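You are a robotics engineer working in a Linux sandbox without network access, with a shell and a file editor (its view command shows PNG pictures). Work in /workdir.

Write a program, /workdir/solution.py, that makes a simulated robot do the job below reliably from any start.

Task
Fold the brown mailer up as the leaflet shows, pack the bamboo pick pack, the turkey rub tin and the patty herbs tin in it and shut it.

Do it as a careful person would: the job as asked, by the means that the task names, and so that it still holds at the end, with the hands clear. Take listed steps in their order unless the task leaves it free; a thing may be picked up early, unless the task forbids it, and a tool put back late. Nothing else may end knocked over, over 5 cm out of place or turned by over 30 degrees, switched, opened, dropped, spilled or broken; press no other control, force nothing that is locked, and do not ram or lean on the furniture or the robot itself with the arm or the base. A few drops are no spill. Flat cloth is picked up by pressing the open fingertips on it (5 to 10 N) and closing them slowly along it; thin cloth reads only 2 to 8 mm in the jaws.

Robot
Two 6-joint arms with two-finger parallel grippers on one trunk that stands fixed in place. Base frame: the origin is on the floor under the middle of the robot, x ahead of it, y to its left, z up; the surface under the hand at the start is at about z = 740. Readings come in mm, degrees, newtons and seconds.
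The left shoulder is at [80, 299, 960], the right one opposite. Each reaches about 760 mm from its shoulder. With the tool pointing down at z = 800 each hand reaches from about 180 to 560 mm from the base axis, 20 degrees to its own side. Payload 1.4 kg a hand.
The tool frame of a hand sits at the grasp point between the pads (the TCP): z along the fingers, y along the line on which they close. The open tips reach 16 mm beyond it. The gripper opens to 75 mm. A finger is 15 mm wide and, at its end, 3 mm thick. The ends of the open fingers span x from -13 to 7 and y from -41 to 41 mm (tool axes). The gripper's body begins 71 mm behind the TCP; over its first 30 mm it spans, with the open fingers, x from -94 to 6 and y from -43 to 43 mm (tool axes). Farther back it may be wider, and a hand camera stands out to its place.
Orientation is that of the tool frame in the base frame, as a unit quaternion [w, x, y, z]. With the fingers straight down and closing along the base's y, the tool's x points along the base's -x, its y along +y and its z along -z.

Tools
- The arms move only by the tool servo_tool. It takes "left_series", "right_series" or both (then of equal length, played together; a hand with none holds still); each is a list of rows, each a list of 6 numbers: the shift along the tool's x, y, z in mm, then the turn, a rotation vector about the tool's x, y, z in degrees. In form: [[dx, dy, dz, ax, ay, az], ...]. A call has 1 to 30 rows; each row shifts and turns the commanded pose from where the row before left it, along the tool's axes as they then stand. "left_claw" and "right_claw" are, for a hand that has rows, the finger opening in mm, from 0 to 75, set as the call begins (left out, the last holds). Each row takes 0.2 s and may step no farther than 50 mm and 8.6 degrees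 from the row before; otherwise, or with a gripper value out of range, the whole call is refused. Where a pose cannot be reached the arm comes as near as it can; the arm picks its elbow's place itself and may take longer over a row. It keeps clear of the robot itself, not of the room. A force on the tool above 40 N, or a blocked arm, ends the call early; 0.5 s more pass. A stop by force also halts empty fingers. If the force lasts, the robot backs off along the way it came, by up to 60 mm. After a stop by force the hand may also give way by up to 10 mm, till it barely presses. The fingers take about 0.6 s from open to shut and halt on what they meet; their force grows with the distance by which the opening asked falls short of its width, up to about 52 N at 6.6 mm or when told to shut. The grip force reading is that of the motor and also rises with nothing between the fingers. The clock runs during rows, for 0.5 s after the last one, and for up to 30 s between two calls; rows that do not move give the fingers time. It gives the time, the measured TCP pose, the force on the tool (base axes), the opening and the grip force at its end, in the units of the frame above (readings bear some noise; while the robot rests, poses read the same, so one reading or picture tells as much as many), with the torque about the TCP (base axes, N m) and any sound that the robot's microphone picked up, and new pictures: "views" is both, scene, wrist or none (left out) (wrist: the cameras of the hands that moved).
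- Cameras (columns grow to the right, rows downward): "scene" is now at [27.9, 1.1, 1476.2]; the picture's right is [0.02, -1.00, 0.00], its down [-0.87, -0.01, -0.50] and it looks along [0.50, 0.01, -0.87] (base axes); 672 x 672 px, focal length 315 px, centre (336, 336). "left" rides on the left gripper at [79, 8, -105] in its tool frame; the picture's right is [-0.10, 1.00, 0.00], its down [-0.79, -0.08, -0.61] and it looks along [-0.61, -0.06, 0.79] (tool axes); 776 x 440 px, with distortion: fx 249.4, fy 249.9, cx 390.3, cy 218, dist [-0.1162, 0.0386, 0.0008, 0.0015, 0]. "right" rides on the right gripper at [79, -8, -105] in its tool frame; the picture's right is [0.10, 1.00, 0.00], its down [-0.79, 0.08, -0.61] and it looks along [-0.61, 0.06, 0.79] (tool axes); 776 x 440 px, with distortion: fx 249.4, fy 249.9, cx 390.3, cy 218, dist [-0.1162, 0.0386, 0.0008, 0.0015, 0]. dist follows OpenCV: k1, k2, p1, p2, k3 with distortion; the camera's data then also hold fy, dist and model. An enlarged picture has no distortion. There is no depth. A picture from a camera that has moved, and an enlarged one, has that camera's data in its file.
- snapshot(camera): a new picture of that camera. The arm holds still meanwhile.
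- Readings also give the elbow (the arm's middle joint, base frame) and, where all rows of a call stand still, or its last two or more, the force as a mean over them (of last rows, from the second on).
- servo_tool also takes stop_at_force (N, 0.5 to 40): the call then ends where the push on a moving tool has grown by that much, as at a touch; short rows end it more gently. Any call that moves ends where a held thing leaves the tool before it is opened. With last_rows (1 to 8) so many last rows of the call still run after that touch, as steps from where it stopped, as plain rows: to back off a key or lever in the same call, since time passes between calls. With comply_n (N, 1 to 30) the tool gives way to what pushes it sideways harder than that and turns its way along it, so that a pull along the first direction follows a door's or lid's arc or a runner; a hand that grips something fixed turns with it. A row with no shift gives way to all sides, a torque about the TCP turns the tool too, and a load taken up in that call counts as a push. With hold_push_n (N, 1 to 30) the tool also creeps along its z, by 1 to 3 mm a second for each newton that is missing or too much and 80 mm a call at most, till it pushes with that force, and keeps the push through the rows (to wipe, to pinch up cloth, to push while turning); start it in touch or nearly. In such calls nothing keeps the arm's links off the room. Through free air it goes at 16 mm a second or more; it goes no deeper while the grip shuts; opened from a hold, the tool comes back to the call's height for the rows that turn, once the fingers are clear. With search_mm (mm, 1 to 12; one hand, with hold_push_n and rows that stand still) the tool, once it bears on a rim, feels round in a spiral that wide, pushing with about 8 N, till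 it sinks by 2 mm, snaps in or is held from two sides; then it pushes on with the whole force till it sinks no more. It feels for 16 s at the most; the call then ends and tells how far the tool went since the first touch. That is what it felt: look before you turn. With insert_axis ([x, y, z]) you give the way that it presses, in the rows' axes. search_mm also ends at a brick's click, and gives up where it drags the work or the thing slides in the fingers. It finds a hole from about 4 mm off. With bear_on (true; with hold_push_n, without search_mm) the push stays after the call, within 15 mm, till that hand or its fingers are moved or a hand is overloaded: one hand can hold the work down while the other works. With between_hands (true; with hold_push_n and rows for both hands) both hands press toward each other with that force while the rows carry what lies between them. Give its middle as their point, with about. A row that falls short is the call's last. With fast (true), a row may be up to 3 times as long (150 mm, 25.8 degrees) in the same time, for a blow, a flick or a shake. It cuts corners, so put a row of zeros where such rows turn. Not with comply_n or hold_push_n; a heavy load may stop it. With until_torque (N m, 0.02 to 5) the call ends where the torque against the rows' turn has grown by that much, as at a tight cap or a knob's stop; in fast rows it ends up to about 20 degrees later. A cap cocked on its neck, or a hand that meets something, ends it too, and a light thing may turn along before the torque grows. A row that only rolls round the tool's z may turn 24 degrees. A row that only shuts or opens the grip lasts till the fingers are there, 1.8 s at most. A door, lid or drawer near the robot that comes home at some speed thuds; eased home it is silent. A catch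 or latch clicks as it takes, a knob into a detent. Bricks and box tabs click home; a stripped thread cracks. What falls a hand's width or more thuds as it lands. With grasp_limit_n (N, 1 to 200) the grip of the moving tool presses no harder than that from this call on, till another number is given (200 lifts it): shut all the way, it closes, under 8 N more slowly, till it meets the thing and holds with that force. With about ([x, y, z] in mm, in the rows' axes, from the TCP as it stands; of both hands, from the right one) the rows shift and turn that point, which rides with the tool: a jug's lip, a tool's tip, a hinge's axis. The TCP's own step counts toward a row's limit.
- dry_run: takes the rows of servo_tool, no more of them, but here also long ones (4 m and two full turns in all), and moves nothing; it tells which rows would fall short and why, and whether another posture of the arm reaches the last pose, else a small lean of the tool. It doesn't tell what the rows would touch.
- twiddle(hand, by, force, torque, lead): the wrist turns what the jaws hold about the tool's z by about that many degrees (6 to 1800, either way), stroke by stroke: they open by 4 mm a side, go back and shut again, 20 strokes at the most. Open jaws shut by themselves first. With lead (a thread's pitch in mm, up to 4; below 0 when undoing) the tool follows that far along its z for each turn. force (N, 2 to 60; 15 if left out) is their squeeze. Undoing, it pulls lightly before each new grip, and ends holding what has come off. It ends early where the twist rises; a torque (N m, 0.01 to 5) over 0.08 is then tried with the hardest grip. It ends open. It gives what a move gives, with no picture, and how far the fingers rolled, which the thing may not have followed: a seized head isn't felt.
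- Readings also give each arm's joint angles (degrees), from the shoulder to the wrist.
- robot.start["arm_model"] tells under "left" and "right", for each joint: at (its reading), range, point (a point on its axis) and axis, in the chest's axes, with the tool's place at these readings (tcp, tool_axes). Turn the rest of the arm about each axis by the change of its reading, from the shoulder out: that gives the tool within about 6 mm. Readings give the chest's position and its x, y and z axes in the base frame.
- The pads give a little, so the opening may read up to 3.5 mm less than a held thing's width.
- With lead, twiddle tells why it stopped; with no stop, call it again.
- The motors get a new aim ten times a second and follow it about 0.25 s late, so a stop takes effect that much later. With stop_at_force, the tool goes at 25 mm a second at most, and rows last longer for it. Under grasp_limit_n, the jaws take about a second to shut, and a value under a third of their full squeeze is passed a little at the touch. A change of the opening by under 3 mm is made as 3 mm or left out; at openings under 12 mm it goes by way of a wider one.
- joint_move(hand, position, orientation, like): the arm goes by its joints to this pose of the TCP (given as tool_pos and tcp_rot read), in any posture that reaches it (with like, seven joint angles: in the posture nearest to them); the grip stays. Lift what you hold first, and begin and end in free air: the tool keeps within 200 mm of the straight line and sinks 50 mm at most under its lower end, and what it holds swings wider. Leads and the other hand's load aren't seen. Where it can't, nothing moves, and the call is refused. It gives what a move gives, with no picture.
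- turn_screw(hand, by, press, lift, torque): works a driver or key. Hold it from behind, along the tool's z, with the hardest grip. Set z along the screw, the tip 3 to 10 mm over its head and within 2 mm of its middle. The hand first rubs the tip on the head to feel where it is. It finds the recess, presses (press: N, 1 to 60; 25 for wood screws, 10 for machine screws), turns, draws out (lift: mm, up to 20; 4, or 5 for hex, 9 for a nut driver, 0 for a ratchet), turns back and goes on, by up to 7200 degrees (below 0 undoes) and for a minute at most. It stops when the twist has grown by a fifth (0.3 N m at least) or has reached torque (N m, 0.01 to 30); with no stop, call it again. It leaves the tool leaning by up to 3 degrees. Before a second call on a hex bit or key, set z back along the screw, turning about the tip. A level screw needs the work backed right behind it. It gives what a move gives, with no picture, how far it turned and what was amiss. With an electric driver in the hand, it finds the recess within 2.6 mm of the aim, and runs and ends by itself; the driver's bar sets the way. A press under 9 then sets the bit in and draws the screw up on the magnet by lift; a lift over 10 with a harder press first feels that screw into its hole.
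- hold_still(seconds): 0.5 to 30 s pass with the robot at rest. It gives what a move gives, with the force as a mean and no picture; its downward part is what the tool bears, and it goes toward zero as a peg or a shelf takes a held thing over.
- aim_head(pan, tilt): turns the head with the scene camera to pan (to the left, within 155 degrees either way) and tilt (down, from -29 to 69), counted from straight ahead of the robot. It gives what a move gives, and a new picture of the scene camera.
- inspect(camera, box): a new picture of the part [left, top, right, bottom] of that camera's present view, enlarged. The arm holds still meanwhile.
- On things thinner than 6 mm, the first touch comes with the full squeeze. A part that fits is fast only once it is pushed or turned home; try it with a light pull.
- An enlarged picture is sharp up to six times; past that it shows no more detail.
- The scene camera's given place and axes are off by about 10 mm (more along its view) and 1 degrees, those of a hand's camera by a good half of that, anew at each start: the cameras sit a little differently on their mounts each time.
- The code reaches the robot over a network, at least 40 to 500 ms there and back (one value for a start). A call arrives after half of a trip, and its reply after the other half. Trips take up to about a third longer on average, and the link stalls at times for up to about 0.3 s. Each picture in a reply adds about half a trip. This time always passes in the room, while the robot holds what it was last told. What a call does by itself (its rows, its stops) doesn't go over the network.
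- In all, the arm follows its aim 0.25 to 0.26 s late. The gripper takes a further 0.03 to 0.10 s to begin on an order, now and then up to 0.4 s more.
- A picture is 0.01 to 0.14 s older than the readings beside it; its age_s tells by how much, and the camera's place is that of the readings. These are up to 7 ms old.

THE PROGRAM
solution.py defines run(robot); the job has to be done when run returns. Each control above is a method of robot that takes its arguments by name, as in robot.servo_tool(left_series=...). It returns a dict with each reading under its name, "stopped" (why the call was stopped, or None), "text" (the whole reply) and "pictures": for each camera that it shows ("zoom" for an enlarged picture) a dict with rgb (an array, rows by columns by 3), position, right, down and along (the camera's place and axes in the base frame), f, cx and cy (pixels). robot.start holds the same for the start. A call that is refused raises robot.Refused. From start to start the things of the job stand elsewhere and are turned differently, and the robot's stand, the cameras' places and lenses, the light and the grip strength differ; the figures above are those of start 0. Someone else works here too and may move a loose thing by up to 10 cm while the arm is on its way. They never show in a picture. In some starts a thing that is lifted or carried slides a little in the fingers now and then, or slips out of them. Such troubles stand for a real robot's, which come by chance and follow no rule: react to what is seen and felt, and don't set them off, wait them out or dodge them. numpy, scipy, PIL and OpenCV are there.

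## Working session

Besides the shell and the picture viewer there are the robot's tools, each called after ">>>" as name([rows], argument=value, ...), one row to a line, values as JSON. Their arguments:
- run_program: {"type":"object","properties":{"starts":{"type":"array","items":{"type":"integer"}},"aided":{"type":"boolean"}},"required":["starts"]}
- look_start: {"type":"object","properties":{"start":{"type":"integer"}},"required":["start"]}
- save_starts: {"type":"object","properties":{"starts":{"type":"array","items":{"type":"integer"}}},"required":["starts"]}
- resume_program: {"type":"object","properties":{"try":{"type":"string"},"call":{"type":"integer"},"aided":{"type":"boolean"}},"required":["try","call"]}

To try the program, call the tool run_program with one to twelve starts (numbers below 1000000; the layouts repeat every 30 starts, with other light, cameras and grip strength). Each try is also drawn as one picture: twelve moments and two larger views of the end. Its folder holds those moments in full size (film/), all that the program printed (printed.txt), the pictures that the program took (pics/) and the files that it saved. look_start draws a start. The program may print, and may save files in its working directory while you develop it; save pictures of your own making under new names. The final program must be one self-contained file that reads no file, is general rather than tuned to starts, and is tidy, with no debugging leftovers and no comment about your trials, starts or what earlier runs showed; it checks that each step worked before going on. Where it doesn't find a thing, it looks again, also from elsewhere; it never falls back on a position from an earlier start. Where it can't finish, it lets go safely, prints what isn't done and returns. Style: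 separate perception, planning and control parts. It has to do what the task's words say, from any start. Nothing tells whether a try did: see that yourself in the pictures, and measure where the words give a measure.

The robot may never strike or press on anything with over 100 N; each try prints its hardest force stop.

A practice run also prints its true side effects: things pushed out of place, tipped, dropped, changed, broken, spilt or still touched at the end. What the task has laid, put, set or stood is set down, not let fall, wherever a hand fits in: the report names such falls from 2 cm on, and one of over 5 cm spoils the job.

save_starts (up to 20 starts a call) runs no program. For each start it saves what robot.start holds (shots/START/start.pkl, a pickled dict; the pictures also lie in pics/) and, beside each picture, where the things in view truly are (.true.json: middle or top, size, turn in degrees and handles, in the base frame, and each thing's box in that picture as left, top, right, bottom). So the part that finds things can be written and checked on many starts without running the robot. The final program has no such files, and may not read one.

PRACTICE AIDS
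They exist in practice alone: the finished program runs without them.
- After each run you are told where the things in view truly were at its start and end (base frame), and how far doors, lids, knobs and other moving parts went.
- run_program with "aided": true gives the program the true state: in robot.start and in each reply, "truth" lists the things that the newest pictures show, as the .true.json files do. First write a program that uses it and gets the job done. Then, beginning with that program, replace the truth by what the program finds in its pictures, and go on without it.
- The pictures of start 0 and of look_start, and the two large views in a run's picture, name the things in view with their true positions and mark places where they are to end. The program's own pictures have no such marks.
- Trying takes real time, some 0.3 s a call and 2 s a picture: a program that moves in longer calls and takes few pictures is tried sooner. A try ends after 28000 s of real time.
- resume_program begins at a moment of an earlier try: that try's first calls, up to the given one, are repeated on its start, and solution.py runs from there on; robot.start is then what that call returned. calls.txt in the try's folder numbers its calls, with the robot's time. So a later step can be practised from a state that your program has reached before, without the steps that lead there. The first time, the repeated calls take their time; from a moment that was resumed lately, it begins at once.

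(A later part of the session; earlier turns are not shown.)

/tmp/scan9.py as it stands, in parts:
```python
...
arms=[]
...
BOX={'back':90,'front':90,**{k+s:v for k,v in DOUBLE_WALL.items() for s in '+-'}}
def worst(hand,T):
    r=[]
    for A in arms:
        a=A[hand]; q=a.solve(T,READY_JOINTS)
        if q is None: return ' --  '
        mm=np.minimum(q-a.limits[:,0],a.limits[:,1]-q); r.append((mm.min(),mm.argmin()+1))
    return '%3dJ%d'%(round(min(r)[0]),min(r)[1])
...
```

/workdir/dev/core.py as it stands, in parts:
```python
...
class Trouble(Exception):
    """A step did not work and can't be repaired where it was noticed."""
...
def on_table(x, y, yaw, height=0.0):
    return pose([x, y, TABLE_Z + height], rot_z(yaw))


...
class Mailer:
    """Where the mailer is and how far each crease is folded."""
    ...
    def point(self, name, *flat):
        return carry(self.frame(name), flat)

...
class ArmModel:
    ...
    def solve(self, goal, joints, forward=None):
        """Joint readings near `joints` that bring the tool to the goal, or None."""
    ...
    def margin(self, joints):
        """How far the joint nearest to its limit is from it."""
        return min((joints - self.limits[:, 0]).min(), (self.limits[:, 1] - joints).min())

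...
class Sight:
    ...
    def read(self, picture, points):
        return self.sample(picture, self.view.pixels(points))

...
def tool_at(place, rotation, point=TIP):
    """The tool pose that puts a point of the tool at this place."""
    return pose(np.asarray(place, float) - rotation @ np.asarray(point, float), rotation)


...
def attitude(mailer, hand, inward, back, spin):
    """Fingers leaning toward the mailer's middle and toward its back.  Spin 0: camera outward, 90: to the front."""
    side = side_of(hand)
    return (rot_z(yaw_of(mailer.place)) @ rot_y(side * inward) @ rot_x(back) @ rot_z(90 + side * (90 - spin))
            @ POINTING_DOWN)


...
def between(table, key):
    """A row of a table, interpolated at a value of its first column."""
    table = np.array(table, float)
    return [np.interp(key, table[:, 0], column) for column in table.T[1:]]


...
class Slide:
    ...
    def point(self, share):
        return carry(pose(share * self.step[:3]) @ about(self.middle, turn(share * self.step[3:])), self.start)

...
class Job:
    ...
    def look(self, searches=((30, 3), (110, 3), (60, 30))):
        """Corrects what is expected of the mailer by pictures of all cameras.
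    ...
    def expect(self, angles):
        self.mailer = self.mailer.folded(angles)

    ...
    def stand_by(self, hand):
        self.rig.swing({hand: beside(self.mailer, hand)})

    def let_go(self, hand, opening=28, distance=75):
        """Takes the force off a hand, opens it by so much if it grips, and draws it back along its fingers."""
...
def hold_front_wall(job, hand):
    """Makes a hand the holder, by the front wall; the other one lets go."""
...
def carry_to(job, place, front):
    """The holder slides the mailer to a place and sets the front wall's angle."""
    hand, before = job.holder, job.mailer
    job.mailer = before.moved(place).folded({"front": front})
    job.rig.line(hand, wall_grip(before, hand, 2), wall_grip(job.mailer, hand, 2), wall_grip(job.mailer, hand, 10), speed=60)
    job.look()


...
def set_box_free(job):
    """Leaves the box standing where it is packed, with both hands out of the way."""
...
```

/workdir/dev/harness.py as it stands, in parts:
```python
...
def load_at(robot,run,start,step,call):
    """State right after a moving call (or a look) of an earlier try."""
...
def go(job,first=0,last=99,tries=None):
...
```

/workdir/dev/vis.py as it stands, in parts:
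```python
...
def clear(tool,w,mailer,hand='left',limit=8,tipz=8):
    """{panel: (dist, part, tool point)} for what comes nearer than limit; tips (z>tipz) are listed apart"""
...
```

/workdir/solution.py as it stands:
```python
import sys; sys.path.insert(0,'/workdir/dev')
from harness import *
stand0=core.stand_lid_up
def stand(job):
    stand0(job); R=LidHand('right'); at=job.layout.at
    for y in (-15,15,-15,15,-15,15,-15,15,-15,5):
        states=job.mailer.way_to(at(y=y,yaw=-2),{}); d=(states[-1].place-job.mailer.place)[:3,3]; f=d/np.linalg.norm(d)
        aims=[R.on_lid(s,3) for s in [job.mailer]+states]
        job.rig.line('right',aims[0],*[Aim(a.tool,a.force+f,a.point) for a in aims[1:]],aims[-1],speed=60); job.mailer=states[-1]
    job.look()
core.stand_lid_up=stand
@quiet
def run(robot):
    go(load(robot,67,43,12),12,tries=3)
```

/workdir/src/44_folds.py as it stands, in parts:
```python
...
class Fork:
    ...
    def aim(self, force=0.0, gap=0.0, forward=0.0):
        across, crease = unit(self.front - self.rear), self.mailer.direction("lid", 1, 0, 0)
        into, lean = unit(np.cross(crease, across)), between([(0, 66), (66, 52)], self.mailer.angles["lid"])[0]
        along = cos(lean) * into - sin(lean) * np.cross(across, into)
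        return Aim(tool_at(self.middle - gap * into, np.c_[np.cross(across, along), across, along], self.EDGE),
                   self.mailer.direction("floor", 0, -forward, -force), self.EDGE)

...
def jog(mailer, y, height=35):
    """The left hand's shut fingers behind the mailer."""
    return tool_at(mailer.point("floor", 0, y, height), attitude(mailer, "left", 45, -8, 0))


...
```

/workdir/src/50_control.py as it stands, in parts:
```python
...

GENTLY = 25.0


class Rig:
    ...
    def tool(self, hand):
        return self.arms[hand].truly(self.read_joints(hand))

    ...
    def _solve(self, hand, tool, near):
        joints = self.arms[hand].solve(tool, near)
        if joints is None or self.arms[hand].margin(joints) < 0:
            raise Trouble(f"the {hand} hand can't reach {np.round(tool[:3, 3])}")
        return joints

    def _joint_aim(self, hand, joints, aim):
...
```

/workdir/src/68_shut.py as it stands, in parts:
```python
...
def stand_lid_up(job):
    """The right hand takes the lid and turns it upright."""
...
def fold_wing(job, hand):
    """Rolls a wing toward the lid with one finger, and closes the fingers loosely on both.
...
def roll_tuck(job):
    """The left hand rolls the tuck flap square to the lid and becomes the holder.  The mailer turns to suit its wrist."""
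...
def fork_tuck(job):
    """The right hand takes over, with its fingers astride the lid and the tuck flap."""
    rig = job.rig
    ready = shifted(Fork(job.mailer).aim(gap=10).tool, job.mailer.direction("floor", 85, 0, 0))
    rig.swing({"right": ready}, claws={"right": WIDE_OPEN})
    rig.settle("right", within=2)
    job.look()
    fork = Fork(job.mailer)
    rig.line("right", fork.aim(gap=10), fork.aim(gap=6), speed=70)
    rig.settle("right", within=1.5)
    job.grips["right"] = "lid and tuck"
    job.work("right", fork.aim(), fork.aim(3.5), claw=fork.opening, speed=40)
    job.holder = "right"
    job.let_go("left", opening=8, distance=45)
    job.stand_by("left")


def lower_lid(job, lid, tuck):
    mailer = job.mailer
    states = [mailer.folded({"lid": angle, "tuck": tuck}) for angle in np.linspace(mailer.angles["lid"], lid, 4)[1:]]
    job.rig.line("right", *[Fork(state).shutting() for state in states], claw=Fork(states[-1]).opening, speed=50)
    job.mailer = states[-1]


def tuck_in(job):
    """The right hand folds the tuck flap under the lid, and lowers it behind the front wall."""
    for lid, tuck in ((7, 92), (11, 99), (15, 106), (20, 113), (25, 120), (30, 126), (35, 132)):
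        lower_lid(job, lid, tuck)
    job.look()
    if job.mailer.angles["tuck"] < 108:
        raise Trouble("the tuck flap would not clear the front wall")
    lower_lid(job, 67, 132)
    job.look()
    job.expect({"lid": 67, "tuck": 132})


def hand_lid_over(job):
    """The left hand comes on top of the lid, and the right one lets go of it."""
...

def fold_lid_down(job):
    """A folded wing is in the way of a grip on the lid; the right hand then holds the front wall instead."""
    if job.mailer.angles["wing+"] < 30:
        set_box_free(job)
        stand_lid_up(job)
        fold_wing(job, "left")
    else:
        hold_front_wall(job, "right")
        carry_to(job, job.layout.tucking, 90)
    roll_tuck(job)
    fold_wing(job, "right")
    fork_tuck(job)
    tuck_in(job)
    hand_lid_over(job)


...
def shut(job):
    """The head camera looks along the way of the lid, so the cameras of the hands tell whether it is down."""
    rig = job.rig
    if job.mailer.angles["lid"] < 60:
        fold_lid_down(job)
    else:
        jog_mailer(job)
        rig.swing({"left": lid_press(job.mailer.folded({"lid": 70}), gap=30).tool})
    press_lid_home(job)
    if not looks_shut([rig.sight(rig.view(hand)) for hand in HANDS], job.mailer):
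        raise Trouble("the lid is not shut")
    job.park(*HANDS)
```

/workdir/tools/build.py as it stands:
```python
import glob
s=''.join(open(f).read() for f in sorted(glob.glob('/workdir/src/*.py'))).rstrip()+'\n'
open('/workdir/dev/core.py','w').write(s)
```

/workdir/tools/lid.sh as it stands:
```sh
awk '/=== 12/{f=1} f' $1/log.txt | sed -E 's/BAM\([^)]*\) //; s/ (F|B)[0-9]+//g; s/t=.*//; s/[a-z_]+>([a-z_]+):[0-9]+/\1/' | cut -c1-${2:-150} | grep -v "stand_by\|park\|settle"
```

```bash
cd /workdir && python3 - <<'E'
import re
def sub(f,a,b):
    s=open(f).read(); assert s.count(a)==1,(f,a,s.count(a)); open(f,'w').write(s.replace(a,b))
sub('src/44_folds.py','between([(0, 66), (66, 52)]','between([(0, 66), (66, 42)]')
sub('src/50_control.py','''        joints = self.arms[hand].solve(tool, near)
        if joints is None or self.arms[hand].margin(joints) < 0:
            raise Trouble(f"the {hand} hand can't reach {np.round(tool[:3, 3])}")
        return joints
''','''        arm = self.arms[hand]
        joints = arm.solve(tool, near)
        if joints is None or arm.margin(joints) < -PLAY:
            raise Trouble(f"the {hand} hand can't reach {np.round(tool[:3, 3])}")
        return np.clip(joints, *arm.limits.T)
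''')
sub('src/50_control.py','GENTLY = 25.0\n','GENTLY = 25.0\nPLAY = 2.5\n')
sub('src/68_shut.py','''    job.holder = "right"
    job.let_go("left", opening=8, distance=45)
    job.stand_by("left")
''','''    job.holder = "right"
    if "left" in job.grips:
        job.let_go("left", opening=8, distance=45)
        job.stand_by("left")
''')
sub('src/68_shut.py','''        lower_lid(job, lid, tuck)
    job.look()''','''        lower_lid(job, max(lid, job.mailer.angles["lid"]), tuck)
    job.look()''')
sub('src/68_shut.py','''    lower_lid(job, 67, 132)
    job.look()
    job.expect({"lid": 67, "tuck": 132})''','''    lower_lid(job, 66, 132)
    job.look()
    job.expect({"lid": 67, "tuck": 132})''')
sub('src/68_shut.py','''def fold_lid_down(job):
    """A folded wing is in the way of a grip on the lid; the right hand then holds the front wall instead."""
    if job.mailer.angles["wing+"] < 30:
        set_box_free(job)
        stand_lid_up(job)
        fold_wing(job, "left")
    else:
        hold_front_wall(job, "right")
        carry_to(job, job.layout.tucking, 90)
    roll_tuck(job)
    fold_wing(job, "right")
    fork_tuck(job)
    tuck_in(job)
    hand_lid_over(job)
''','''def fold_lid_flaps(job):
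    """A folded wing is in the way of a grip on the lid; the right hand then holds the front wall instead."""
    if job.mailer.angles["wing+"] < 30:
        set_box_free(job)
        stand_lid_up(job)
        fold_wing(job, "left")
    else:
        hold_front_wall(job, "right")
        carry_to(job, job.layout.tucking, 90)
    roll_tuck(job)
    fold_wing(job, "right")
''')
sub('src/68_shut.py','''    if job.mailer.angles["lid"] < 60:
        fold_lid_down(job)
    else:
''','''    if job.mailer.angles["lid"] < 25:
        fold_lid_flaps(job)
    if job.mailer.angles["lid"] < 60:
        fork_tuck(job)
        tuck_in(job)
        hand_lid_over(job)
    else:
''')
E
python3 tools/build.py; CHECK=1 CL=5 python3 tools/mock.py 13 1 12 | tail -15; sh tools/lid.sh runs/077_start43 | tail -32; sed -n 1,60p /tmp/scan11.py
```

```text
266 shut:2621>fork_tuck:2546>let_go:1897 l:tuck=5f+ l:wing-=1f+ r:lid=3f-
267 shut:2621>fork_tuck:2546>let_go:1900 l:tuck=5f+ l:wing-=1f+ r:lid=3f-
269 shut:2622>tuck_in:2560>lower_lid:2553 r:lid=3f-
270 shut:2622>tuck_in:2560>lower_lid:2553 r:lid=3f-
271 shut:2622>tuck_in:2560>lower_lid:2553 r:lid=2f-
272 shut:2622>tuck_in:2560>lower_lid:2553 r:lid=2f-
273 shut:2622>tuck_in:2560>lower_lid:2553 r:lid=1f-
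274 shut:2622>tuck_in:2560>lower_lid:2553 r:lid=1f-
275 shut:2622>tuck_in:2560>lower_lid:2553 r:lid=-0f- r:tuck=2f- r:wing+=5f-
276 shut:2622>tuck_in:2564>lower_lid:2553 r:lid=1f- r:tuck=4f-
278 shut:2623>hand_lid_over:2573 r:lid=2f- GAP=16
279 shut:2623>hand_lid_over:2576>let_go:1895 r:lid=2f- GAP=18
280 shut:2623>hand_lid_over:2576>let_go:1897 r:lid=4f- GAP=18
281 shut:2623>hand_lid_over:2576>let_go:1900 r:lid=4f- GAP=18
13 564 s 288 calls i[ 455. -416.] i[510. 432.] B[380.   0.]-90 cal14
528 let_go  l<-0,-2,-0|0,-0,0|0.0> [452,6,-97] TUR(37,-29,13) PAT(-37,-30,13) T103 L71 w+89 w-89
530 let_go  r<1,-2,3|-2,2,-0|41.5> 
While letting go: the right hand can't reach [353. -66. 854.]
534 LOOK look_afresh:1829 [491.1 -75.2] -86.0  L62 T124 w+50 w-74 | off 114 a0.37 ERR w+-38 T+49 L+18 [-34.7  -2.   -0.    0.1  -0.    0.1] 
535 LOOK look_afresh:1829 [527.9 -72.7] -85.7  L42 T75 w+107 w-90 | off 138 a0.85 ERR w++19 
540 LOOK look_afresh:1832 [527.5 -72.7] -85.5  L41 T75 w+113 w-85 | off 1 a0.86 ERR w++24 
543 LOOK hold_front_wall [527.6 -72.5] -85.4  L41 T75 w+113 w-85 | off 0 a0.88 ERR w++24 
544 approach  r<3,-1,-0|-0,0,-0|44.5> [534,-65,-85] TUR(38,-28,13) PAT(-38,-25,13) w+92 T75 L43 w-88
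547 LOOK approach [527.3 -71.1] -85.6  L42 T76 w+112 w-85 | off 2 a0.86 ERR w++21 
548 hold_front_wall  r<0,19,24|-2,1,-8|44.4> [554,-14,-81] TUR(39,-27,13) PAT(-38,-25,13) w+88 T74 L45 w-88
552 pinch  r<-4,31,21|-4,0,-18|0.0> [555,-9,-81] TUR(39,-27,13) PAT(-39,-24,13) w+89 T74 L44 w-88
Trying to shut the lid: the right hand missed the panel 'front'
553 let_go  l<2,0,-2|-0,-0,1|0.0> [555,-8,-81] TUR(40,-28,13) PAT(-38,-24,13) w+89 T74 L44 w-88
554 let_go  l<0,1,-3|-0,-0,1|0.0> [555,-8,-81] TUR(40,-28,13) PAT(-38,-24,13) w+89 T74 L44 w-88
556 let_go  r<-0,3,2|-4,1,-14|0.0> 
557 let_go  r<-2,-4,-0|-3,2,-14|27.9> [558,-5,-80] TUR(40,-28,13) PAT(-38,-26,13) w+89 T74 L44 w-88
558 let_go  r<-4,-30,-45|1,0,0|28.1> [557,-5,-80] TUR(40,-27,13) PAT(-38,-25,13) w+88 T74 L44 w-88
562 LOOK look_afresh:1829 [554.4 -28. ] -80.4  L44 T70 w+99 w-56 | off 60 a0.55 ERR w--32 w++10 [  4.9 -15.8   0.   -0.1   0.    0.3] 
563 LOOK look_afresh:1829 [552.2 -12.1] -80.1  L42 T73 w+87 w-90 | off 74 a0.84  
568 LOOK look_afresh:1832 [552.  -12.1] -79.9  L40 T76 w+88 w-99 | off 1 a0.62 ERR w-+10 
571 LOOK hold_front_wall [552.5 -11.7] -79.7  L40 T76 w+88 w-99 | off 1 a0.78 ERR w-+11 
572 approach  r<3,-1,-1|-0,0,-0|45.0> [557,-3,-80] TUR(40,-28,13) PAT(-38,-26,13) w+91 T74 L43 w-88
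575 LOOK approach [551.4 -10.3] -80.2  L40 T77 w+88 w-99 | off 3 a0.87 ERR w-+11 
576 hold_front_wall  r<5,14,25|-2,1,-7|44.9> [572,41,-76] TUR(40,-27,13) PAT(-39,-24,13) w+88 T73 L48 w-88
580 pinch  r<-6,29,22|-4,0,-16|0.0> [572,52,-76] TUR(42,-27,13) PAT(-38,-25,13) w+89 T73 L44 w-88
Trying to shut the lid: the right hand missed the panel 'front'
581 let_go  l<0,-0,-0|-0,-0,0|0.0> 
582 let_go  l<1,1,-2|-0,-0,1|0.0> [572,52,-76] TUR(42,-27,13) PAT(-38,-25,13) w+89 T73 L44 w-88
584 let_go  r<-0,1,2|-4,2,-13|0.0> 
585 let_go  r<-3,-2,1|-3,2,-12|28.1> [575,57,-74] TUR(42,-28,13) PAT(-38,-24,13) w+89 T73 L44 w-88
586 let_go  r<-6,-22,-47|1,0,1|28.1> [575,57,-74] TUR(42,-28,13) PAT(-38,-24,13) w+88 T73 L43 w-88
FAILED 12 shut the lid
src=open('/tmp/scan9.py').read().split("for home in")[0].replace("06[4-7]_*","0[67][4-7]_*")
exec(src)
print(len(arms))
def aim(m,lean,skew=6,tilt=0):
    Fork.SKEW=skew; f=Fork(m); across,crease=unit(f.front-f.rear),m.direction('lid',1,0,0)
    across=turn(crease*tilt)@across
    into=unit(np.cross(crease,across)); along=cos(lean)*into-sin(lean)*np.cross(across,into)
    return tool_at(f.middle,np.c_[np.cross(across,along),across,along],f.EDGE),f.opening
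for yaw,dx in ((-98,12),(-100,20),(-95,12)):
  print('yaw',yaw,dx)
  for T,L in ((122,67),(132,67),(132,63)):
    for skew in (6,10):
      o=[]
      for lean in (36,44,52,60,68):
        m=Mailer(on_table(425+dx,-4,yaw),{**BOX,'lid':L,'tuck':T,'wing+':89,'wing-':89}); Tl,w=aim(m,lean,skew)
        c=clear(Tl,w,m,'right',limit=6); o.append(worst('right',Tl)+'/'+worst('right',backed_off(Tl,75))+' c%2d'%min([v[0] for k,v in c.items() if '@' not in k]+[6]))
      print(T,L,skew,*o,sep=' | ')
numpy/_core/fromnumeric.py:3860: RuntimeWarning: Mean of empty slice.
  return _methods._mean(a, axis=axis, dtype=dtype,
numpy/_core/_methods.py:144: RuntimeWarning: invalid value encountered in scalar divide
  ret = ret.dtype.type(ret / rcount)
numpy/_core/_methods.py:144: RuntimeWarning: invalid value encountered in divide
  ret = ret.dtype.type(ret / rcount)
```

>>> resume_program(try="067_start43", call=429, aided=true)

```text
start 43: the program ran to its end; ended at 840 s after 141 calls; force stops 0; side effects: none; picture: runs/078_start43/film.png
truly, at the start (base frame, mm): brown mailer middle [385.0, 28.0, 741.0], turned -110.0 degrees; bamboo pick pack middle [477.0, -376.0, 749.0], turned -66.0 degrees; brown mailer inside top [389.0, 27.0, 743.0], turned -110.0 degrees; turkey rub tin middle [453.0, 363.0, 750.0], turned 59.0 degrees; patty herbs tin middle [554.0, 234.0, 750.0], turned 90.0 degrees; brown mailer left front ear middle [344.0, 170.0, 741.0], turned to -0.0 degrees (shut 90.0, open 0.0); brown mailer left wall top middle [440.0, 183.0, 741.0], turned to 0.0 degrees (shut 90.0, open 0.0); brown mailer left outer wall middle [429.0, 151.0, 741.0], turned to -0.0 degrees (shut 90.0, open 0.0); brown mailer left inner wall middle [452.0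, 216.0, 741.0], turned to 0.0 degrees (shut 90.0, open 0.0); brown mailer right wall top middle [330.0, -127.0, 741.0], turned to 0.0 degrees (shut 90.0, open 0.0); brown mailer right inner wall middle [319.0, -160.0, 741.0], turned to 0.0 degrees (shut 90.0, open 0.0); brown mailer right outer wall middle [342.0, -94.0, 741.0], turned to -0.0 degrees (shut 90.0, open 0.0); brown mailer right front ear middle [263.0, -56.0, 741.0], turned to -0.0 degrees (shut 90.0, open 0.0); brown mailer front wall middle [302.0, 57.0, 741.0], turned to 0.0 degrees (shut 90.0, open 0.0); brown mailer right back ear middle [427.0, -114.0, 741.0], turned to 0.0 degrees (shut 90.0, open 0.0); brown mailer left back ear middle [507.0, 112.0, 741.0], turned to 0.0 degrees (shut 90.0, open 0.0)
truly, at the end (base frame, mm): brown mailer middle [442.0, 1.0, 741.0], turned -97.0 degrees; turkey rub tin middle [409.0, -32.0, 753.0], turned 40.0 degrees; brown mailer right wall top middle [430.0, -93.0, 805.0], turned to 80.9 degrees (shut 90.0, open 0.0); brown mailer right outer wall middle [429.0, -97.0, 773.0], turned to 89.6 degrees (shut 90.0, open 0.0); brown mailer right lid wing middle [428.0, -85.0, 789.0], turned to 88.8 degrees (shut 90.0, open 0.0); brown mailer left wall top middle [455.0, 96.0, 805.0], turned to 80.4 degrees (shut 90.0, open 0.0); brown mailer right inner wall middle [430.0, -89.0, 775.0], turned to 98.4 degrees (shut 90.0, open 0.0); brown mailer left lid wing middle [451.0, 88.0, 789.0], turned to 89.1 degrees (shut 90.0, open 0.0); brown mailer left outer wall middle [455.0, 99.0, 773.0], turned to 89.6 degrees (shut 90.0, open 0.0); brown mailer left inner wall middle [454.0, 92.0, 775.0], turned to 98.9 degrees (shut 90.0, open 0.0); brown mailer tuck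 flap middle [389.0, 8.0, 792.0], turned to 97.1 degrees (shut 90.0, open 0.0)
truly, parts that move: brown mailer left front ear turns from 90 (shut) to 0 (open) degrees: -0 at the start, -0 to 89.5 on the way, 89.5 at the end; brown mailer left wall top turns from 90 (shut) to 0 (open) degrees: 0 at the start, 0 to 80.4 on the way, 80.4 at the end; brown mailer left outer wall turns from 90 (shut) to 0 (open) degrees: -0 at the start, -0 to 89.6 on the way, 89.6 at the end; brown mailer left inner wall turns from 90 (shut) to 0 (open) degrees: 0 at the start, 0 to 99 on the way, 98.9 at the end; brown mailer right wall top turns from 90 (shut) to 0 (open) degrees: 0 at the start, 0 to 80.9 on the way, 80.9 at the end; brown mailer right inner wall turns from 90 (shut) to 0 (open) degrees: 0 at the start, 0 to 98.5 on the way, 98.4 at the end; brown mailer right outer wall turns from 90 (shut) to 0 (open) degrees: -0 at the start, -0 to 89.6 on the way, 89.6 at the end; brown mailer right front ear turns from 90 (shut) to 0 (open) degrees: -0 at the start, -0 to 89.5 on the way, 89.5 at the end
FAILED 12 shut the lid
```

```bash
cd /workdir; sh tools/lid.sh runs/078_start43 170 | tail -62
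```

```text
476 grip_from_side  l<1,-1,-1|-0,-0,-0|36.1> r<3,-2,-0|-3,1,-6|2.1> 
477 pinch  l<1,-1,-1|-1,-0,-0|1.9> r<3,-2,-0|-3,1,-6|2.1> [428,11,-92] TUR(38,-29,13) PAT(-35,-29,13) T-2 L5 w-89
478 roll_tuck  l<-2,-1,-0|1,0,-5|1.9> r<0,1,2|-1,-0,-0|2.1> [440,4,-96] TUR(37,-28,13) PAT(-36,-28,13) w-89 T90
479 let_go  r<-0,-0,0|-0,-0,-0|2.1> l<-2,-1,-0|1,1,-6|2.1> 
480 let_go  r<0,-2,1|-1,0,-0|30.1> l<-2,-1,-0|1,1,-6|2.1> 
481 let_go  r<1,-2,-0|-1,0,-0|30.1> l<-2,-1,-0|1,1,-6|2.1> [440,4,-96] TUR(37,-28,13) PAT(-36,-28,13) w-89 T89
485 LOOK roll_tuck [434.4  -1.8] -96.5  T88 w-89 | off 5 a0.85  
486 fold_wing  r<3,-3,0|-1,0,-1|74.5> [440,4,-96] TUR(37,-28,13) PAT(-36,-28,13) w-89 T89
487 fold_wing  r<3,-0,-1|-2,1,-0|74.5> l<-2,-1,-0|1,1,-6|2.1> [440,4,-96] TUR(37,-28,13) PAT(-36,-28,13) w-89 T89
488 fold_wing  r<-0,3,2|-2,1,-0|74.7> l<2,-7,-1|3,-1,-5|1.9> [441,3,-97] TUR(37,-29,13) PAT(-36,-29,13) w+146 w-89 L5 T86
489 fold_wing  r<-1,-5,1|-3,1,-0|44.7> l<1,-4,-0|3,1,-5|1.9> [441,2,-97] TUR(37,-29,13) PAT(-37,-29,13) w+138 w-89 L5 T86
490 fold_wing  r<-2,-5,1|-2,1,-0|13.9> l<1,-4,-0|2,1,-5|1.9> [441,2,-97] TUR(37,-28,13) PAT(-36,-29,13) w+160 w-89 L4 T87
491 let_go  r<3,1,0|-1,-0,-1|13.9> l<0,-3,-1|1,1,-6|1.9> [441,2,-97] TUR(37,-28,13) PAT(-36,-29,13) w+159 w-89 L4 T87
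492 let_go  r<3,-4,-3|-1,1,-0|25.9> l<-0,-3,-0|1,1,-6|1.9> [441,2,-97] TUR(37,-28,13) PAT(-36,-29,13) w+142 w-89 L4 T87
493 let_go  r<2,-4,-2|-1,-0,-0|25.9> l<0,-4,-1|1,1,-6|1.9> [441,2,-97] TUR(37,-28,13) PAT(-36,-29,13) w-89 w+88 T87 L4
497 LOOK fold_wing [435.1  -4.2] -97.7  T86 w+90 w-89 | off 5 a0.81  
498 fork_tuck  r<2,-1,1|-1,-0,-0|74.5> [441,2,-97] TUR(37,-28,13) PAT(-36,-29,13) w-89 w+88 T87 L4
502 LOOK fork_tuck [434.9  -4.4] -97.7  T86 w+91 w-89 | off 0 a0.85  
503 fork_tuck  r<-1,-1,0|-1,0,-0|74.5> [441,2,-97] TUR(37,-28,13) PAT(-36,-29,13) T87 w-89 L4 w+88
504 fork_tuck  r<-0,1,-2|0,-0,-4|64.6> l<1,-4,0|0,1,-2|1.9> [441,2,-97] TUR(37,-28,13) PAT(-36,-29,13) T87 w-89 L5 w+88
505 let_go  l<-0,-1,1|0,0,0|1.9> r<-0,0,-1|-0,-0,-4|64.6> [441,2,-97] TUR(37,-28,13) PAT(-36,-28,13) T87 w-89 L5 w+88
506 let_go  l<-1,-0,0|1,0,0|10.0> r<-0,-0,-2|-0,-0,-3|64.6> [441,2,-97] TUR(37,-28,13) PAT(-36,-28,13) T86 w-89 L5 w+88
507 let_go  l<-1,1,-0|0,-0,1|10.0> r<-0,-1,-2|-0,-0,-3|64.6> [441,2,-97] TUR(37,-28,13) PAT(-36,-28,13) T86 L5 w+88 w-89
509 lower_lid  r<1,-4,-6|-1,1,-5|61.9> [441,2,-97] TUR(38,-28,13) PAT(-36,-28,13) T93 L12 w+88 w-89
510 lower_lid  r<2,-7,-7|-0,1,-5|57.3> [441,1,-97] TUR(37,-29,13) PAT(-37,-29,13) T100 L18 w+88 w-89
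511 lower_lid  r<2,-9,-8|-1,1,-5|53.5> [441,1,-97] TUR(37,-29,13) PAT(-37,-29,13) T105 L25 w+88 w-89
512 lower_lid  r<3,-11,-9|-1,1,-5|48.9> [440,1,-97] TUR(37,-28,13) PAT(-37,-28,13) T113 L31 w+88 w-89
513 lower_lid  r<3,-12,-9|-1,2,-5|45.1> [440,1,-97] TUR(37,-29,13) PAT(-37,-29,13) T119 L36 w+88 w-89
514 lower_lid  r<3,-12,-10|-2,2,-5|41.5> [440,1,-97] TUR(37,-29,13) PAT(-37,-29,13) T125 L42 w+88 w-89
515 lower_lid  r<2,-12,-9|-3,3,-6|38.1> [439,1,-97] TUR(37,-28,13) PAT(-37,-28,13) T131 L45 w+88 w-89
518 LOOK tuck_in [433.5  -4.9] -98.1  L44 T130 w+91 w-88 | off 2 a0.80  
519 lower_lid  r<1,-6,-8|-3,4,-5|38.1> [440,1,-98] TUR(37,-28,13) PAT(-36,-29,13) T128 L73 w+89 w-89
522 LOOK tuck_in [433.7  -4.9] -98.3  L72 T131 w+91 w-88 | off 1 a0.85  
523 hand_lid_over  l<2,-2,-1|-0,0,0|0.0> [440,1,-98] TUR(37,-28,13) PAT(-36,-29,13) T127 L73 w+89 w-89
524 hand_lid_over  l<-1,-5,-5|-0,-0,-1|0.0> r<0,-4,-5|-2,4,-3|37.6> [443,2,-98] TUR(37,-28,13) PAT(-36,-29,13) T126 L73 w+89 w-89
525 let_go  r<-1,-1,0|-3,3,-2|37.6> [443,2,-98] TUR(37,-28,13) PAT(-36,-29,13) T125 L72 w+89 w-89
526 let_go  r<-0,-0,2|-3,4,-3|41.5> [443,3,-98] TUR(38,-28,13) PAT(-35,-28,13) T125 L73 w+89 w-89
527 let_go  r<-1,-1,0|-3,4,-2|41.7> [442,1,-98] TUR(37,-28,13) PAT(-36,-29,13) T102 L72 w-89 w+89
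529 press_lid_home  l<-2,1,15|3,3,-19|0.0> [442,1,-97] TUR(37,-29,13) PAT(-37,-29,13) L81 T97 w-89 w+89
530 press_lid_home  l<-0,1,0|-0,-0,-0|0.0> [442,1,-97] TUR(37,-29,13) PAT(-37,-28,13) L81 T97 w-89 w+89
534 LOOK press_lid_home [436.1  -5.4] -98.0  L80 T120 w+91 w-88 | off 3 a0.88 ERR T+23 
  rivals [106, 100, 57, -7, -12]
Trying to shut the lid: the lid is not shut
537 let_go  l<0,-1,0|-0,0,-0|0.0> 
538 let_go  l<2,1,-1|-0,0,1|0.0> [442,1,-97] TUR(37,-29,13) PAT(-37,-28,13) w+89 w-89 L81 T97
540 let_go  r<1,-2,0|-1,0,-1|41.7> 
541 let_go  r<2,-0,-0|-0,0,-0|41.7> 
545 LOOK look_afresh:1831 [436.5  -5.4] -98.2  L94 T120 w+73 w-88 | off 1 a0.82 ERR w+-16 T+23 
550 LOOK look_afresh:1834 [435.9  -5.6] -98.0  L92 T86 w+73 w-88 | off 1 a0.86 ERR w+-16 L+10 T-12 F+11 
Trying to shut the lid: the left hand can't reach [524.  -7. 876.]
551 let_go  l<0,-0,-0|-0,-0,0|0.0> 
552 let_go  l<0,1,-3|-0,0,1|0.0> [442,1,-97] TUR(37,-29,13) PAT(-37,-28,13) w+89 w-89 L81 T97
554 let_go  r<2,0,-1|0,-0,0|41.7> 
555 let_go  r<3,-1,0|-0,0,-1|41.7> 
559 LOOK look_afresh:1831 [436.3  -5.7] -98.1  L91 T86 w+69 w-88 | off 1 a0.85 ERR w+-20 T-11 
564 LOOK look_afresh:1834 [436.   -5.6] -98.0  L92 T85 w+65 w-88 | off 1 a0.85 ERR w+-24 L+11 T-12 F+11 
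Trying to shut the lid: the left hand can't reach [524.  -7. 876.]
565 let_go  l<1,0,-1|-0,-0,1|0.0> 
566 let_go  l<-1,2,-3|-0,-0,1|0.0> [442,1,-97] TUR(37,-29,13) PAT(-37,-28,13) w+89 w-89 L81 T97
568 let_go  r<2,-2,-1|-0,0,-0|41.7> 
569 let_go  r<2,-2,-0|-0,0,-0|41.7> 
FAILED 12 shut the lid
```

```bash
cd /workdir && cat > /tmp/scan12.py <<'E'
src=open('/tmp/scan9.py').read().split("for home in")[0].replace("06[4-7]_*","0[67][4-7]_*")
exec(src)
print(len(arms))
for bx in (436,450):
  m=Mailer(on_table(bx,-5,-98),{**BOX,'lid':81,'tuck':97,'wing+':89,'wing-':89})
  print('box',bx)
  for inward in (45,55,65,75):
    for back in (-8,0,8):
      o=[]
      for spin in (-40,0,40):
        R=attitude(m,'left',inward,back,spin)
        Ts=[tool_at(m.point('floor',0,y,h),R) for y,h in ((80,110),(80,40))]
        c=clear(tool_at(m.point('floor',0,66,40),R),0,m,'left',limit=8)
        o.append('/'.join(worst('left',T) for T in Ts)+' '+','.join(f'{k[:4]}{v[0]:.0f}{v[1]}' for k,v in c.items() if '@' not in k)[:26])
      print(inward,back,*o,sep=' | ')
E
python3 /tmp/scan12.py 2>&1 | tail -30; head -30 /tmp/scan9.py
```

```text
21
box 436
45 | -8 |   1J6/  1J6 back-2f-,lid-2f- |  --  / --   back2f-,lid3f- |  --  / --   back1f-,lid2f-
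45 | 0 |  10J6/ 10J6 back-2f-,lid-2f- |  28J4/ 41J4 back-1f-,lid-1f- |  --  / 29J4 back-1f-,lid-1f-
45 | 8 |  18J6/ 18J6 back-2f-,lid-2f-,wing7rail |  47J5/ 47J5 back-2f-,lid-2f- |  42J4/ 46J5 back-2f-,lid-2f-
55 | -8 |  -2J6/ -2J6 back-2f-,lid-1f-,back4rail |  --  / 19J4 back1f-,lid2f- |  --  / --   back1f-,lid2f-
55 | 0 |  10J6/ 10J6 back-2f-,lid-2f-,back4rail |  33J5/ 33J5 back-1f-,lid-2f- |  28J4/ 32J5 back-2f-,lid-1f-
55 | 8 |  21J6/ 21J6 back-2f-,lid-2f-,back6rail |  37J5/ 37J5 back-2f-,lid-1f- |  36J5/ 36J5 back-2f-,lid-2f-
65 | -8 |  -5J6/ -4J6 back-2f-,lid-2f-,back-1rai |  13J4/ 20J5 back-0f-,lid-0f-,wing6rail |  --  / --   back0f-,lid2f-,tabl6cam
65 | 0 |  13J6/ 13J6 back-2f-,lid-2f-,back-1rai |  23J5/ 23J5 back-1f-,lid-1f-,wing3rail |  22J5/ 22J5 back-2f-,lid-1f-,tabl4cam
65 | 8 |  27J6/ 27J6 back-2f-,lid-2rail,back-1r |  28J5/ 28J5 back-2f-,lid-2f-,wing1rail |  27J5/ 27J5 back-2f-,lid-1f-,back7rail
75 | -8 |  -7J6/ -7J6 back-2f-,lid-2f-,back-2rai |  10J5/ 10J5 back-1f-,lid-1rail,back-2r |  --  / --   back-0f-,lid1f-,tabl-18cam
75 | 0 |  13J5/ 13J5 back-2f-,lid-2rail,back-2r |  13J5/ 13J5 back-1f-,lid-2f-,back-1rai |  13J5/ 13J5 back-2f-,lid-1f-,back2rail
75 | 8 |  20J5/ 20J5 back-2f-,lid-2rail,back-2r |  19J5/ 19J5 back-2f-,lid-2f-,back-1rai |  18J5/ 18J5 back-2f-,lid-2f-,back-1rai
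box 450
45 | -8 |  --  /  0J6 back-2f-,lid-2f- |  --  / --   back2f-,lid3f- |  --  / --   back1f-,lid2f-
45 | 0 |   9J6/  9J6 back-2f-,lid-2f- |  21J4/ 35J4 back-1f-,lid-1f- |  --  / --   back-1f-,lid-1f-
45 | 8 |  17J6/ 17J6 back-2f-,lid-2f-,wing7rail |  46J4/ 46J5 back-2f-,lid-2f- |  37J4/ 46J5 back-2f-,lid-2f-
55 | -8 |  -3J6/ -3J6 back-2f-,lid-1f-,back4rail |  --  / --   back1f-,lid2f- |  --  / --   back1f-,lid2f-
55 | 0 |   9J6/  9J6 back-2f-,lid-2f-,back4rail |  32J5/ 32J5 back-1f-,lid-2f- |  --  / 27J3 back-2f-,lid-1f-
55 | 8 |  20J6/ 20J6 back-2f-,lid-2f-,back6rail |  37J5/ 37J5 back-2f-,lid-1f- |  36J5/ 36J5 back-2f-,lid-2f-
65 | -8 |  -6J6/ -6J6 back-2f-,lid-2f-,back-1rai |  --  / --   back-0f-,lid-0f-,wing6rail |  --  / --   back0f-,lid2f-,tabl6cam
65 | 0 |  12J6/ 12J6 back-2f-,lid-2f-,back-1rai |  22J5/ 22J5 back-1f-,lid-1f-,wing3rail |  22J5/ 22J5 back-2f-,lid-1f-,tabl4cam
65 | 8 |  26J6/ 26J6 back-2f-,lid-2rail,back-1r |  27J5/ 27J5 back-2f-,lid-2f-,wing1rail |  26J5/ 26J5 back-2f-,lid-1f-,back7rail
75 | -8 |  -9J6/ -9J6 back-2f-,lid-2f-,back-2rai |  --  / --   back-1f-,lid-1rail,back-2r |  --  / --   back-0f-,lid1f-,tabl-18cam
75 | 0 |  13J5/ 13J5 back-2f-,lid-2rail,back-2r |  13J5/ 13J5 back-1f-,lid-2f-,back-1rai |  12J5/ 12J5 back-2f-,lid-1f-,back2rail
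75 | 8 |  19J5/ 19J5 back-2f-,lid-2rail,back-2r |  19J5/ 19J5 back-2f-,lid-2f-,back-1rai |  18J5/ 18J5 back-2f-,lid-2f-,back-1rai
import sys,glob,pickle,os; sys.path.insert(0,'/workdir/dev'); os.chdir('/tmp')
import harness
from vis import *
from builtins import print
np.set_printoptions(precision=1,suppress=True,linewidth=200)
arms=[]
for f in sorted(glob.glob('/workdir/runs/06[4-7]_*/ck_12.pkl')):
    n,job=pickle.load(open(f,'rb')); arms.append(job.rig.arms)
    if len(sys.argv)>1: print(f[14:25],job.rig.arms['left'].errors[:6],job.rig.arms['right'].errors[:6],job.mailer.angles['lid'].round(),job.mailer.angles['tuck'].round(),job.mailer.angles['wing-'].round(),job.mailer.angles['wing+'].round())
BOX={'back':90,'front':90,**{k+s:v for k,v in DOUBLE_WALL.items() for s in '+-'}}
def worst(hand,T):
    r=[]
    for A in arms:
        a=A[hand]; q=a.solve(T,READY_JOINTS)
        if q is None: return ' --  '
        mm=np.minimum(q-a.limits[:,0],a.limits[:,1]-q); r.append((mm.min(),mm.argmin()+1))
    return '%3dJ%d'%(round(min(r)[0]),min(r)[1])
L,R=LidHand('left'),LidHand('right')
for home in (420,435):
  for dx,dyaw in ((0,0),(8,-2),(8,2),(-8,2),(-8,-2)):
    m0=Mailer(on_table(home+dx,0,-90+dyaw),{**BOX,'lid':-12}); m=Mailer(on_table(home+dx,5,-91.5+dyaw),{**BOX,'lid':6,'tuck':-3}); t=Mailer(on_table(home+12+dx,-5,-97+dyaw),{**BOX,'lid':-1,'tuck':91})
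    print(home,dx,dyaw,*[worst(h,T) for h,T in (('right',backed_off(R.on_lid(m0).tool,90)),('right',R.on_lid(m0).tool),('right',R.on_lid(m).tool),('left',backed_off(L.folding(m,0,gap=22).tool,40)),('left',L.folding(m,130).tool),('left',backed_off(L.on_edge(m).tool,75)),('left',backed_off(L.on_tuck(m).tool,55)),('left',L.on_tuck(m).tool))],'|',min(worst('left',L.on_tuck(u).tool) for u in m.way_to(t.place,t.angles,7)),
      *[worst(h,T) for h,T in (('right',backed_off(R.folding(t,0,gap=22).tool,40)),('right',R.folding(t,130).tool),('right',backed_off(R.on_edge(t).tool,75)),('right',shifted(Fork(t).aim(gap=10).tool,t.direction('floor',85,0,0))),('left',backed_off(L.on_tuck(t).tool,45)))])
```

```bash
cd /workdir && python3 - <<'E'
def sub(f,a,b):
    s=open(f).read(); assert s.count(a)==1,(f,a,s.count(a)); open(f,'w').write(s.replace(a,b))
sub('src/44_folds.py','tool_at(mailer.point("floor", 0, y, height), attitude(mailer, "left", 45, -8, 0))','tool_at(mailer.point("floor", 18, y, height), attitude(mailer, "left", 52, 3, 0))')
E
python3 tools/build.py; cp solution.py /tmp/creep_sol.py; sed -n 530,552p runs/078_start43/calls.txt | cut -c1-120; grep -n "^550\|^ *550" runs/078_start43/calls.txt | head; ls runs/078_start43 | head -30; wc -l runs/078_start43/calls.txt
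```

```text
530 788.1 s servo_tool
531 790.2 s servo_tool
532 790.4 s snapshot
533 790.6 s snapshot
534 790.9 s inspect
535 792.3 s snapshot
536 792.5 s snapshot
537 793.6 s servo_tool
538 795.1 s servo_tool
539 797.4 s servo_tool
540 798.2 s servo_tool
541 799.7 s servo_tool
542 801.8 s servo_tool
543 801.9 s snapshot
544 802.2 s snapshot
545 802.4 s inspect
546 807.7 s servo_tool
547 809.8 s servo_tool
548 810.0 s snapshot
549 810.2 s snapshot
550 810.5 s inspect
551 812.8 s servo_tool
552 814.3 s servo_tool
550:550 810.5 s inspect
calls.txt
ck_12.pkl
film
film.png
light.pkl
log.txt
look_433.pkl
look_439.pkl
look_445.pkl
look_458.pkl
look_470.pkl
look_475.pkl
look_485.pkl
look_497.pkl
look_502.pkl
look_518.pkl
look_522.pkl
look_534.pkl
look_545.pkl
look_550.pkl
look_559.pkl
look_564.pkl
pics
printed.txt
solution.py
570 runs/078_start43/calls.txt
```

```bash
cd /workdir && cat > solution.py <<'E'
import sys; sys.path.insert(0,'/workdir/dev')
from harness import *
@quiet
def run(robot):
    job=load_at(robot,78,43,12,550)
    go(job,12,tries=2)
E
```

```text
(no output)
```

>>> resume_program(try="078_start43", call=550, aided=true)

```text
start 43: the program ran to its end; ended at 836 s after 18 calls; force stops 0; side effects: none; picture: runs/079_start43/film.png
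truly, at the start (base frame, mm): brown mailer middle [385.0, 28.0, 741.0], turned -110.0 degrees; bamboo pick pack middle [477.0, -376.0, 749.0], turned -66.0 degrees; brown mailer inside top [389.0, 27.0, 743.0], turned -110.0 degrees; turkey rub tin middle [453.0, 363.0, 750.0], turned 59.0 degrees; patty herbs tin middle [554.0, 234.0, 750.0], turned 90.0 degrees; brown mailer left front ear middle [344.0, 170.0, 741.0], turned to -0.0 degrees (shut 90.0, open 0.0); brown mailer left wall top middle [440.0, 183.0, 741.0], turned to 0.0 degrees (shut 90.0, open 0.0); brown mailer left outer wall middle [429.0, 151.0, 741.0], turned to -0.0 degrees (shut 90.0, open 0.0); brown mailer left inner wall middle [452.0, 216.0, 741.0], turned to 0.0 degrees (shut 90.0, open 0.0); brown mailer right wall top middle [330.0, -127.0, 741.0], turned to 0.0 degrees (shut 90.0, open 0.0); brown mailer right inner wall middle [319.0, -160.0, 741.0], turned to 0.0 degrees (shut 90.0, open 0.0); brown mailer right outer wall middle [342.0, -94.0, 741.0], turned to -0.0 degrees (shut 90.0, open 0.0); brown mailer right front ear middle [263.0, -56.0, 741.0], turned to -0.0 degrees (shut 90.0, open 0.0); brown mailer front wall middle [302.0, 57.0, 741.0], turned to 0.0 degrees (shut 90.0, open 0.0); brown mailer right back ear middle [427.0, -114.0, 741.0], turned to 0.0 degrees (shut 90.0, open 0.0); brown mailer left back ear middle [507.0, 112.0, 741.0], turned to 0.0 degrees (shut 90.0, open 0.0)
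truly, at the end (base frame, mm): brown mailer right wall top middle [408.0, -92.0, 805.0], turned to 80.9 degrees (shut 90.0, open 0.0); brown mailer left wall top middle [409.0, 98.0, 805.0], turned to 80.4 degrees (shut 90.0, open 0.0); brown mailer right outer wall middle [408.0, -96.0, 773.0], turned to 89.6 degrees (shut 90.0, open 0.0); brown mailer left outer wall middle [409.0, 101.0, 773.0], turned to 89.6 degrees (shut 90.0, open 0.0); brown mailer right inner wall middle [408.0, -88.0, 775.0], turned to 98.4 degrees (shut 90.0, open 0.0); brown mailer left inner wall middle [409.0, 94.0, 775.0], turned to 98.9 degrees (shut 90.0, open 0.0); brown mailer right lid wing middle [409.0, -84.0, 779.0], turned to 89.1 degrees (shut 90.0, open 0.0); brown mailer left lid wing middle [409.0, 90.0, 779.0], turned to 89.1 degrees (shut 90.0, open 0.0); brown mailer front wall middle [351.0, 3.0, 773.0], turned to 89.2 degrees (shut 90.0, open 0.0)
truly, parts that move: brown mailer left front ear turns from 90 (shut) to 0 (open) degrees: -0 at the start, -0 to -0 on the way, -0 at the end; brown mailer left wall top turns from 90 (shut) to 0 (open) degrees: 0 at the start, 0 to 80.4 on the way, 80.4 at the end; brown mailer left outer wall turns from 90 (shut) to 0 (open) degrees: -0 at the start, -0 to 89.6 on the way, 89.6 at the end; brown mailer left inner wall turns from 90 (shut) to 0 (open) degrees: 0 at the start, 0 to 99 on the way, 98.9 at the end; brown mailer right wall top turns from 90 (shut) to 0 (open) degrees: 0 at the start, 0 to 80.9 on the way, 80.9 at the end; brown mailer right inner wall turns from 90 (shut) to 0 (open) degrees: 0 at the start, 0 to 98.5 on the way, 98.4 at the end; brown mailer right outer wall turns from 90 (shut) to 0 (open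) degrees: -0 at the start, -0 to 89.6 on the way, 89.6 at the end; brown mailer right front ear turns from 90 (shut) to 0 (open) degrees: -0 at the start, -0 to -0 on the way, -0 at the end
```

```bash
cd /workdir; sh tools/lid.sh runs/079_start43 190
```

```text
=== 12 shut the lid call 550
551 jog_mailer  l<2,0,1|-0,0,-0|0.0> [442,1,-97] TUR(37,-29,13) PAT(-37,-28,13) L81 w+89 w-89 T97
552 jog_mailer  l<2,1,1|-0,0,0|0.0> 
553 jog_mailer  l<1,-1,-1|-0,-0,1|0.0> [407,4,-90] TUR(39,-26,13) PAT(-38,-25,13) L78 w+89 w-89 T100
554 jog_mailer  l<-0,1,-3|-1,-0,1|0.0> [407,4,-90] TUR(39,-26,13) PAT(-38,-25,13) L78 w+89 w-89 T100
558 LOOK jog_mailer [401.3  -1.7] -90.6  L91 T86 w+72 w-88 | off 16 a0.83 ERR w+-17 L+14 T-14 F+13 
559 shut:2626  l<-1,-1,1|-0,1,-1|0.0> [407,4,-90] TUR(39,-26,13) PAT(-38,-25,13) L78 T100 w-89 w+89
560 press_lid_home  l<-10,-5,-1|2,1,-14|0.0> [407,4,-90] TUR(39,-25,13) PAT(-38,-25,13) L91 T88 w-89 w+89
561 press_lid_home  l<-1,0,-0|0,-0,0|0.0> [408,3,-90] TUR(39,-26,13) PAT(-38,-25,13) L91 T88 w-89 w+89
565 LOOK press_lid_home [402.  -3.] -90.6  L91 T86 w+72 w-88 | off 2 a0.88 ERR w+-17 F+13 
  rivals [140, 75, 50, -17, -26]
END call 568
```

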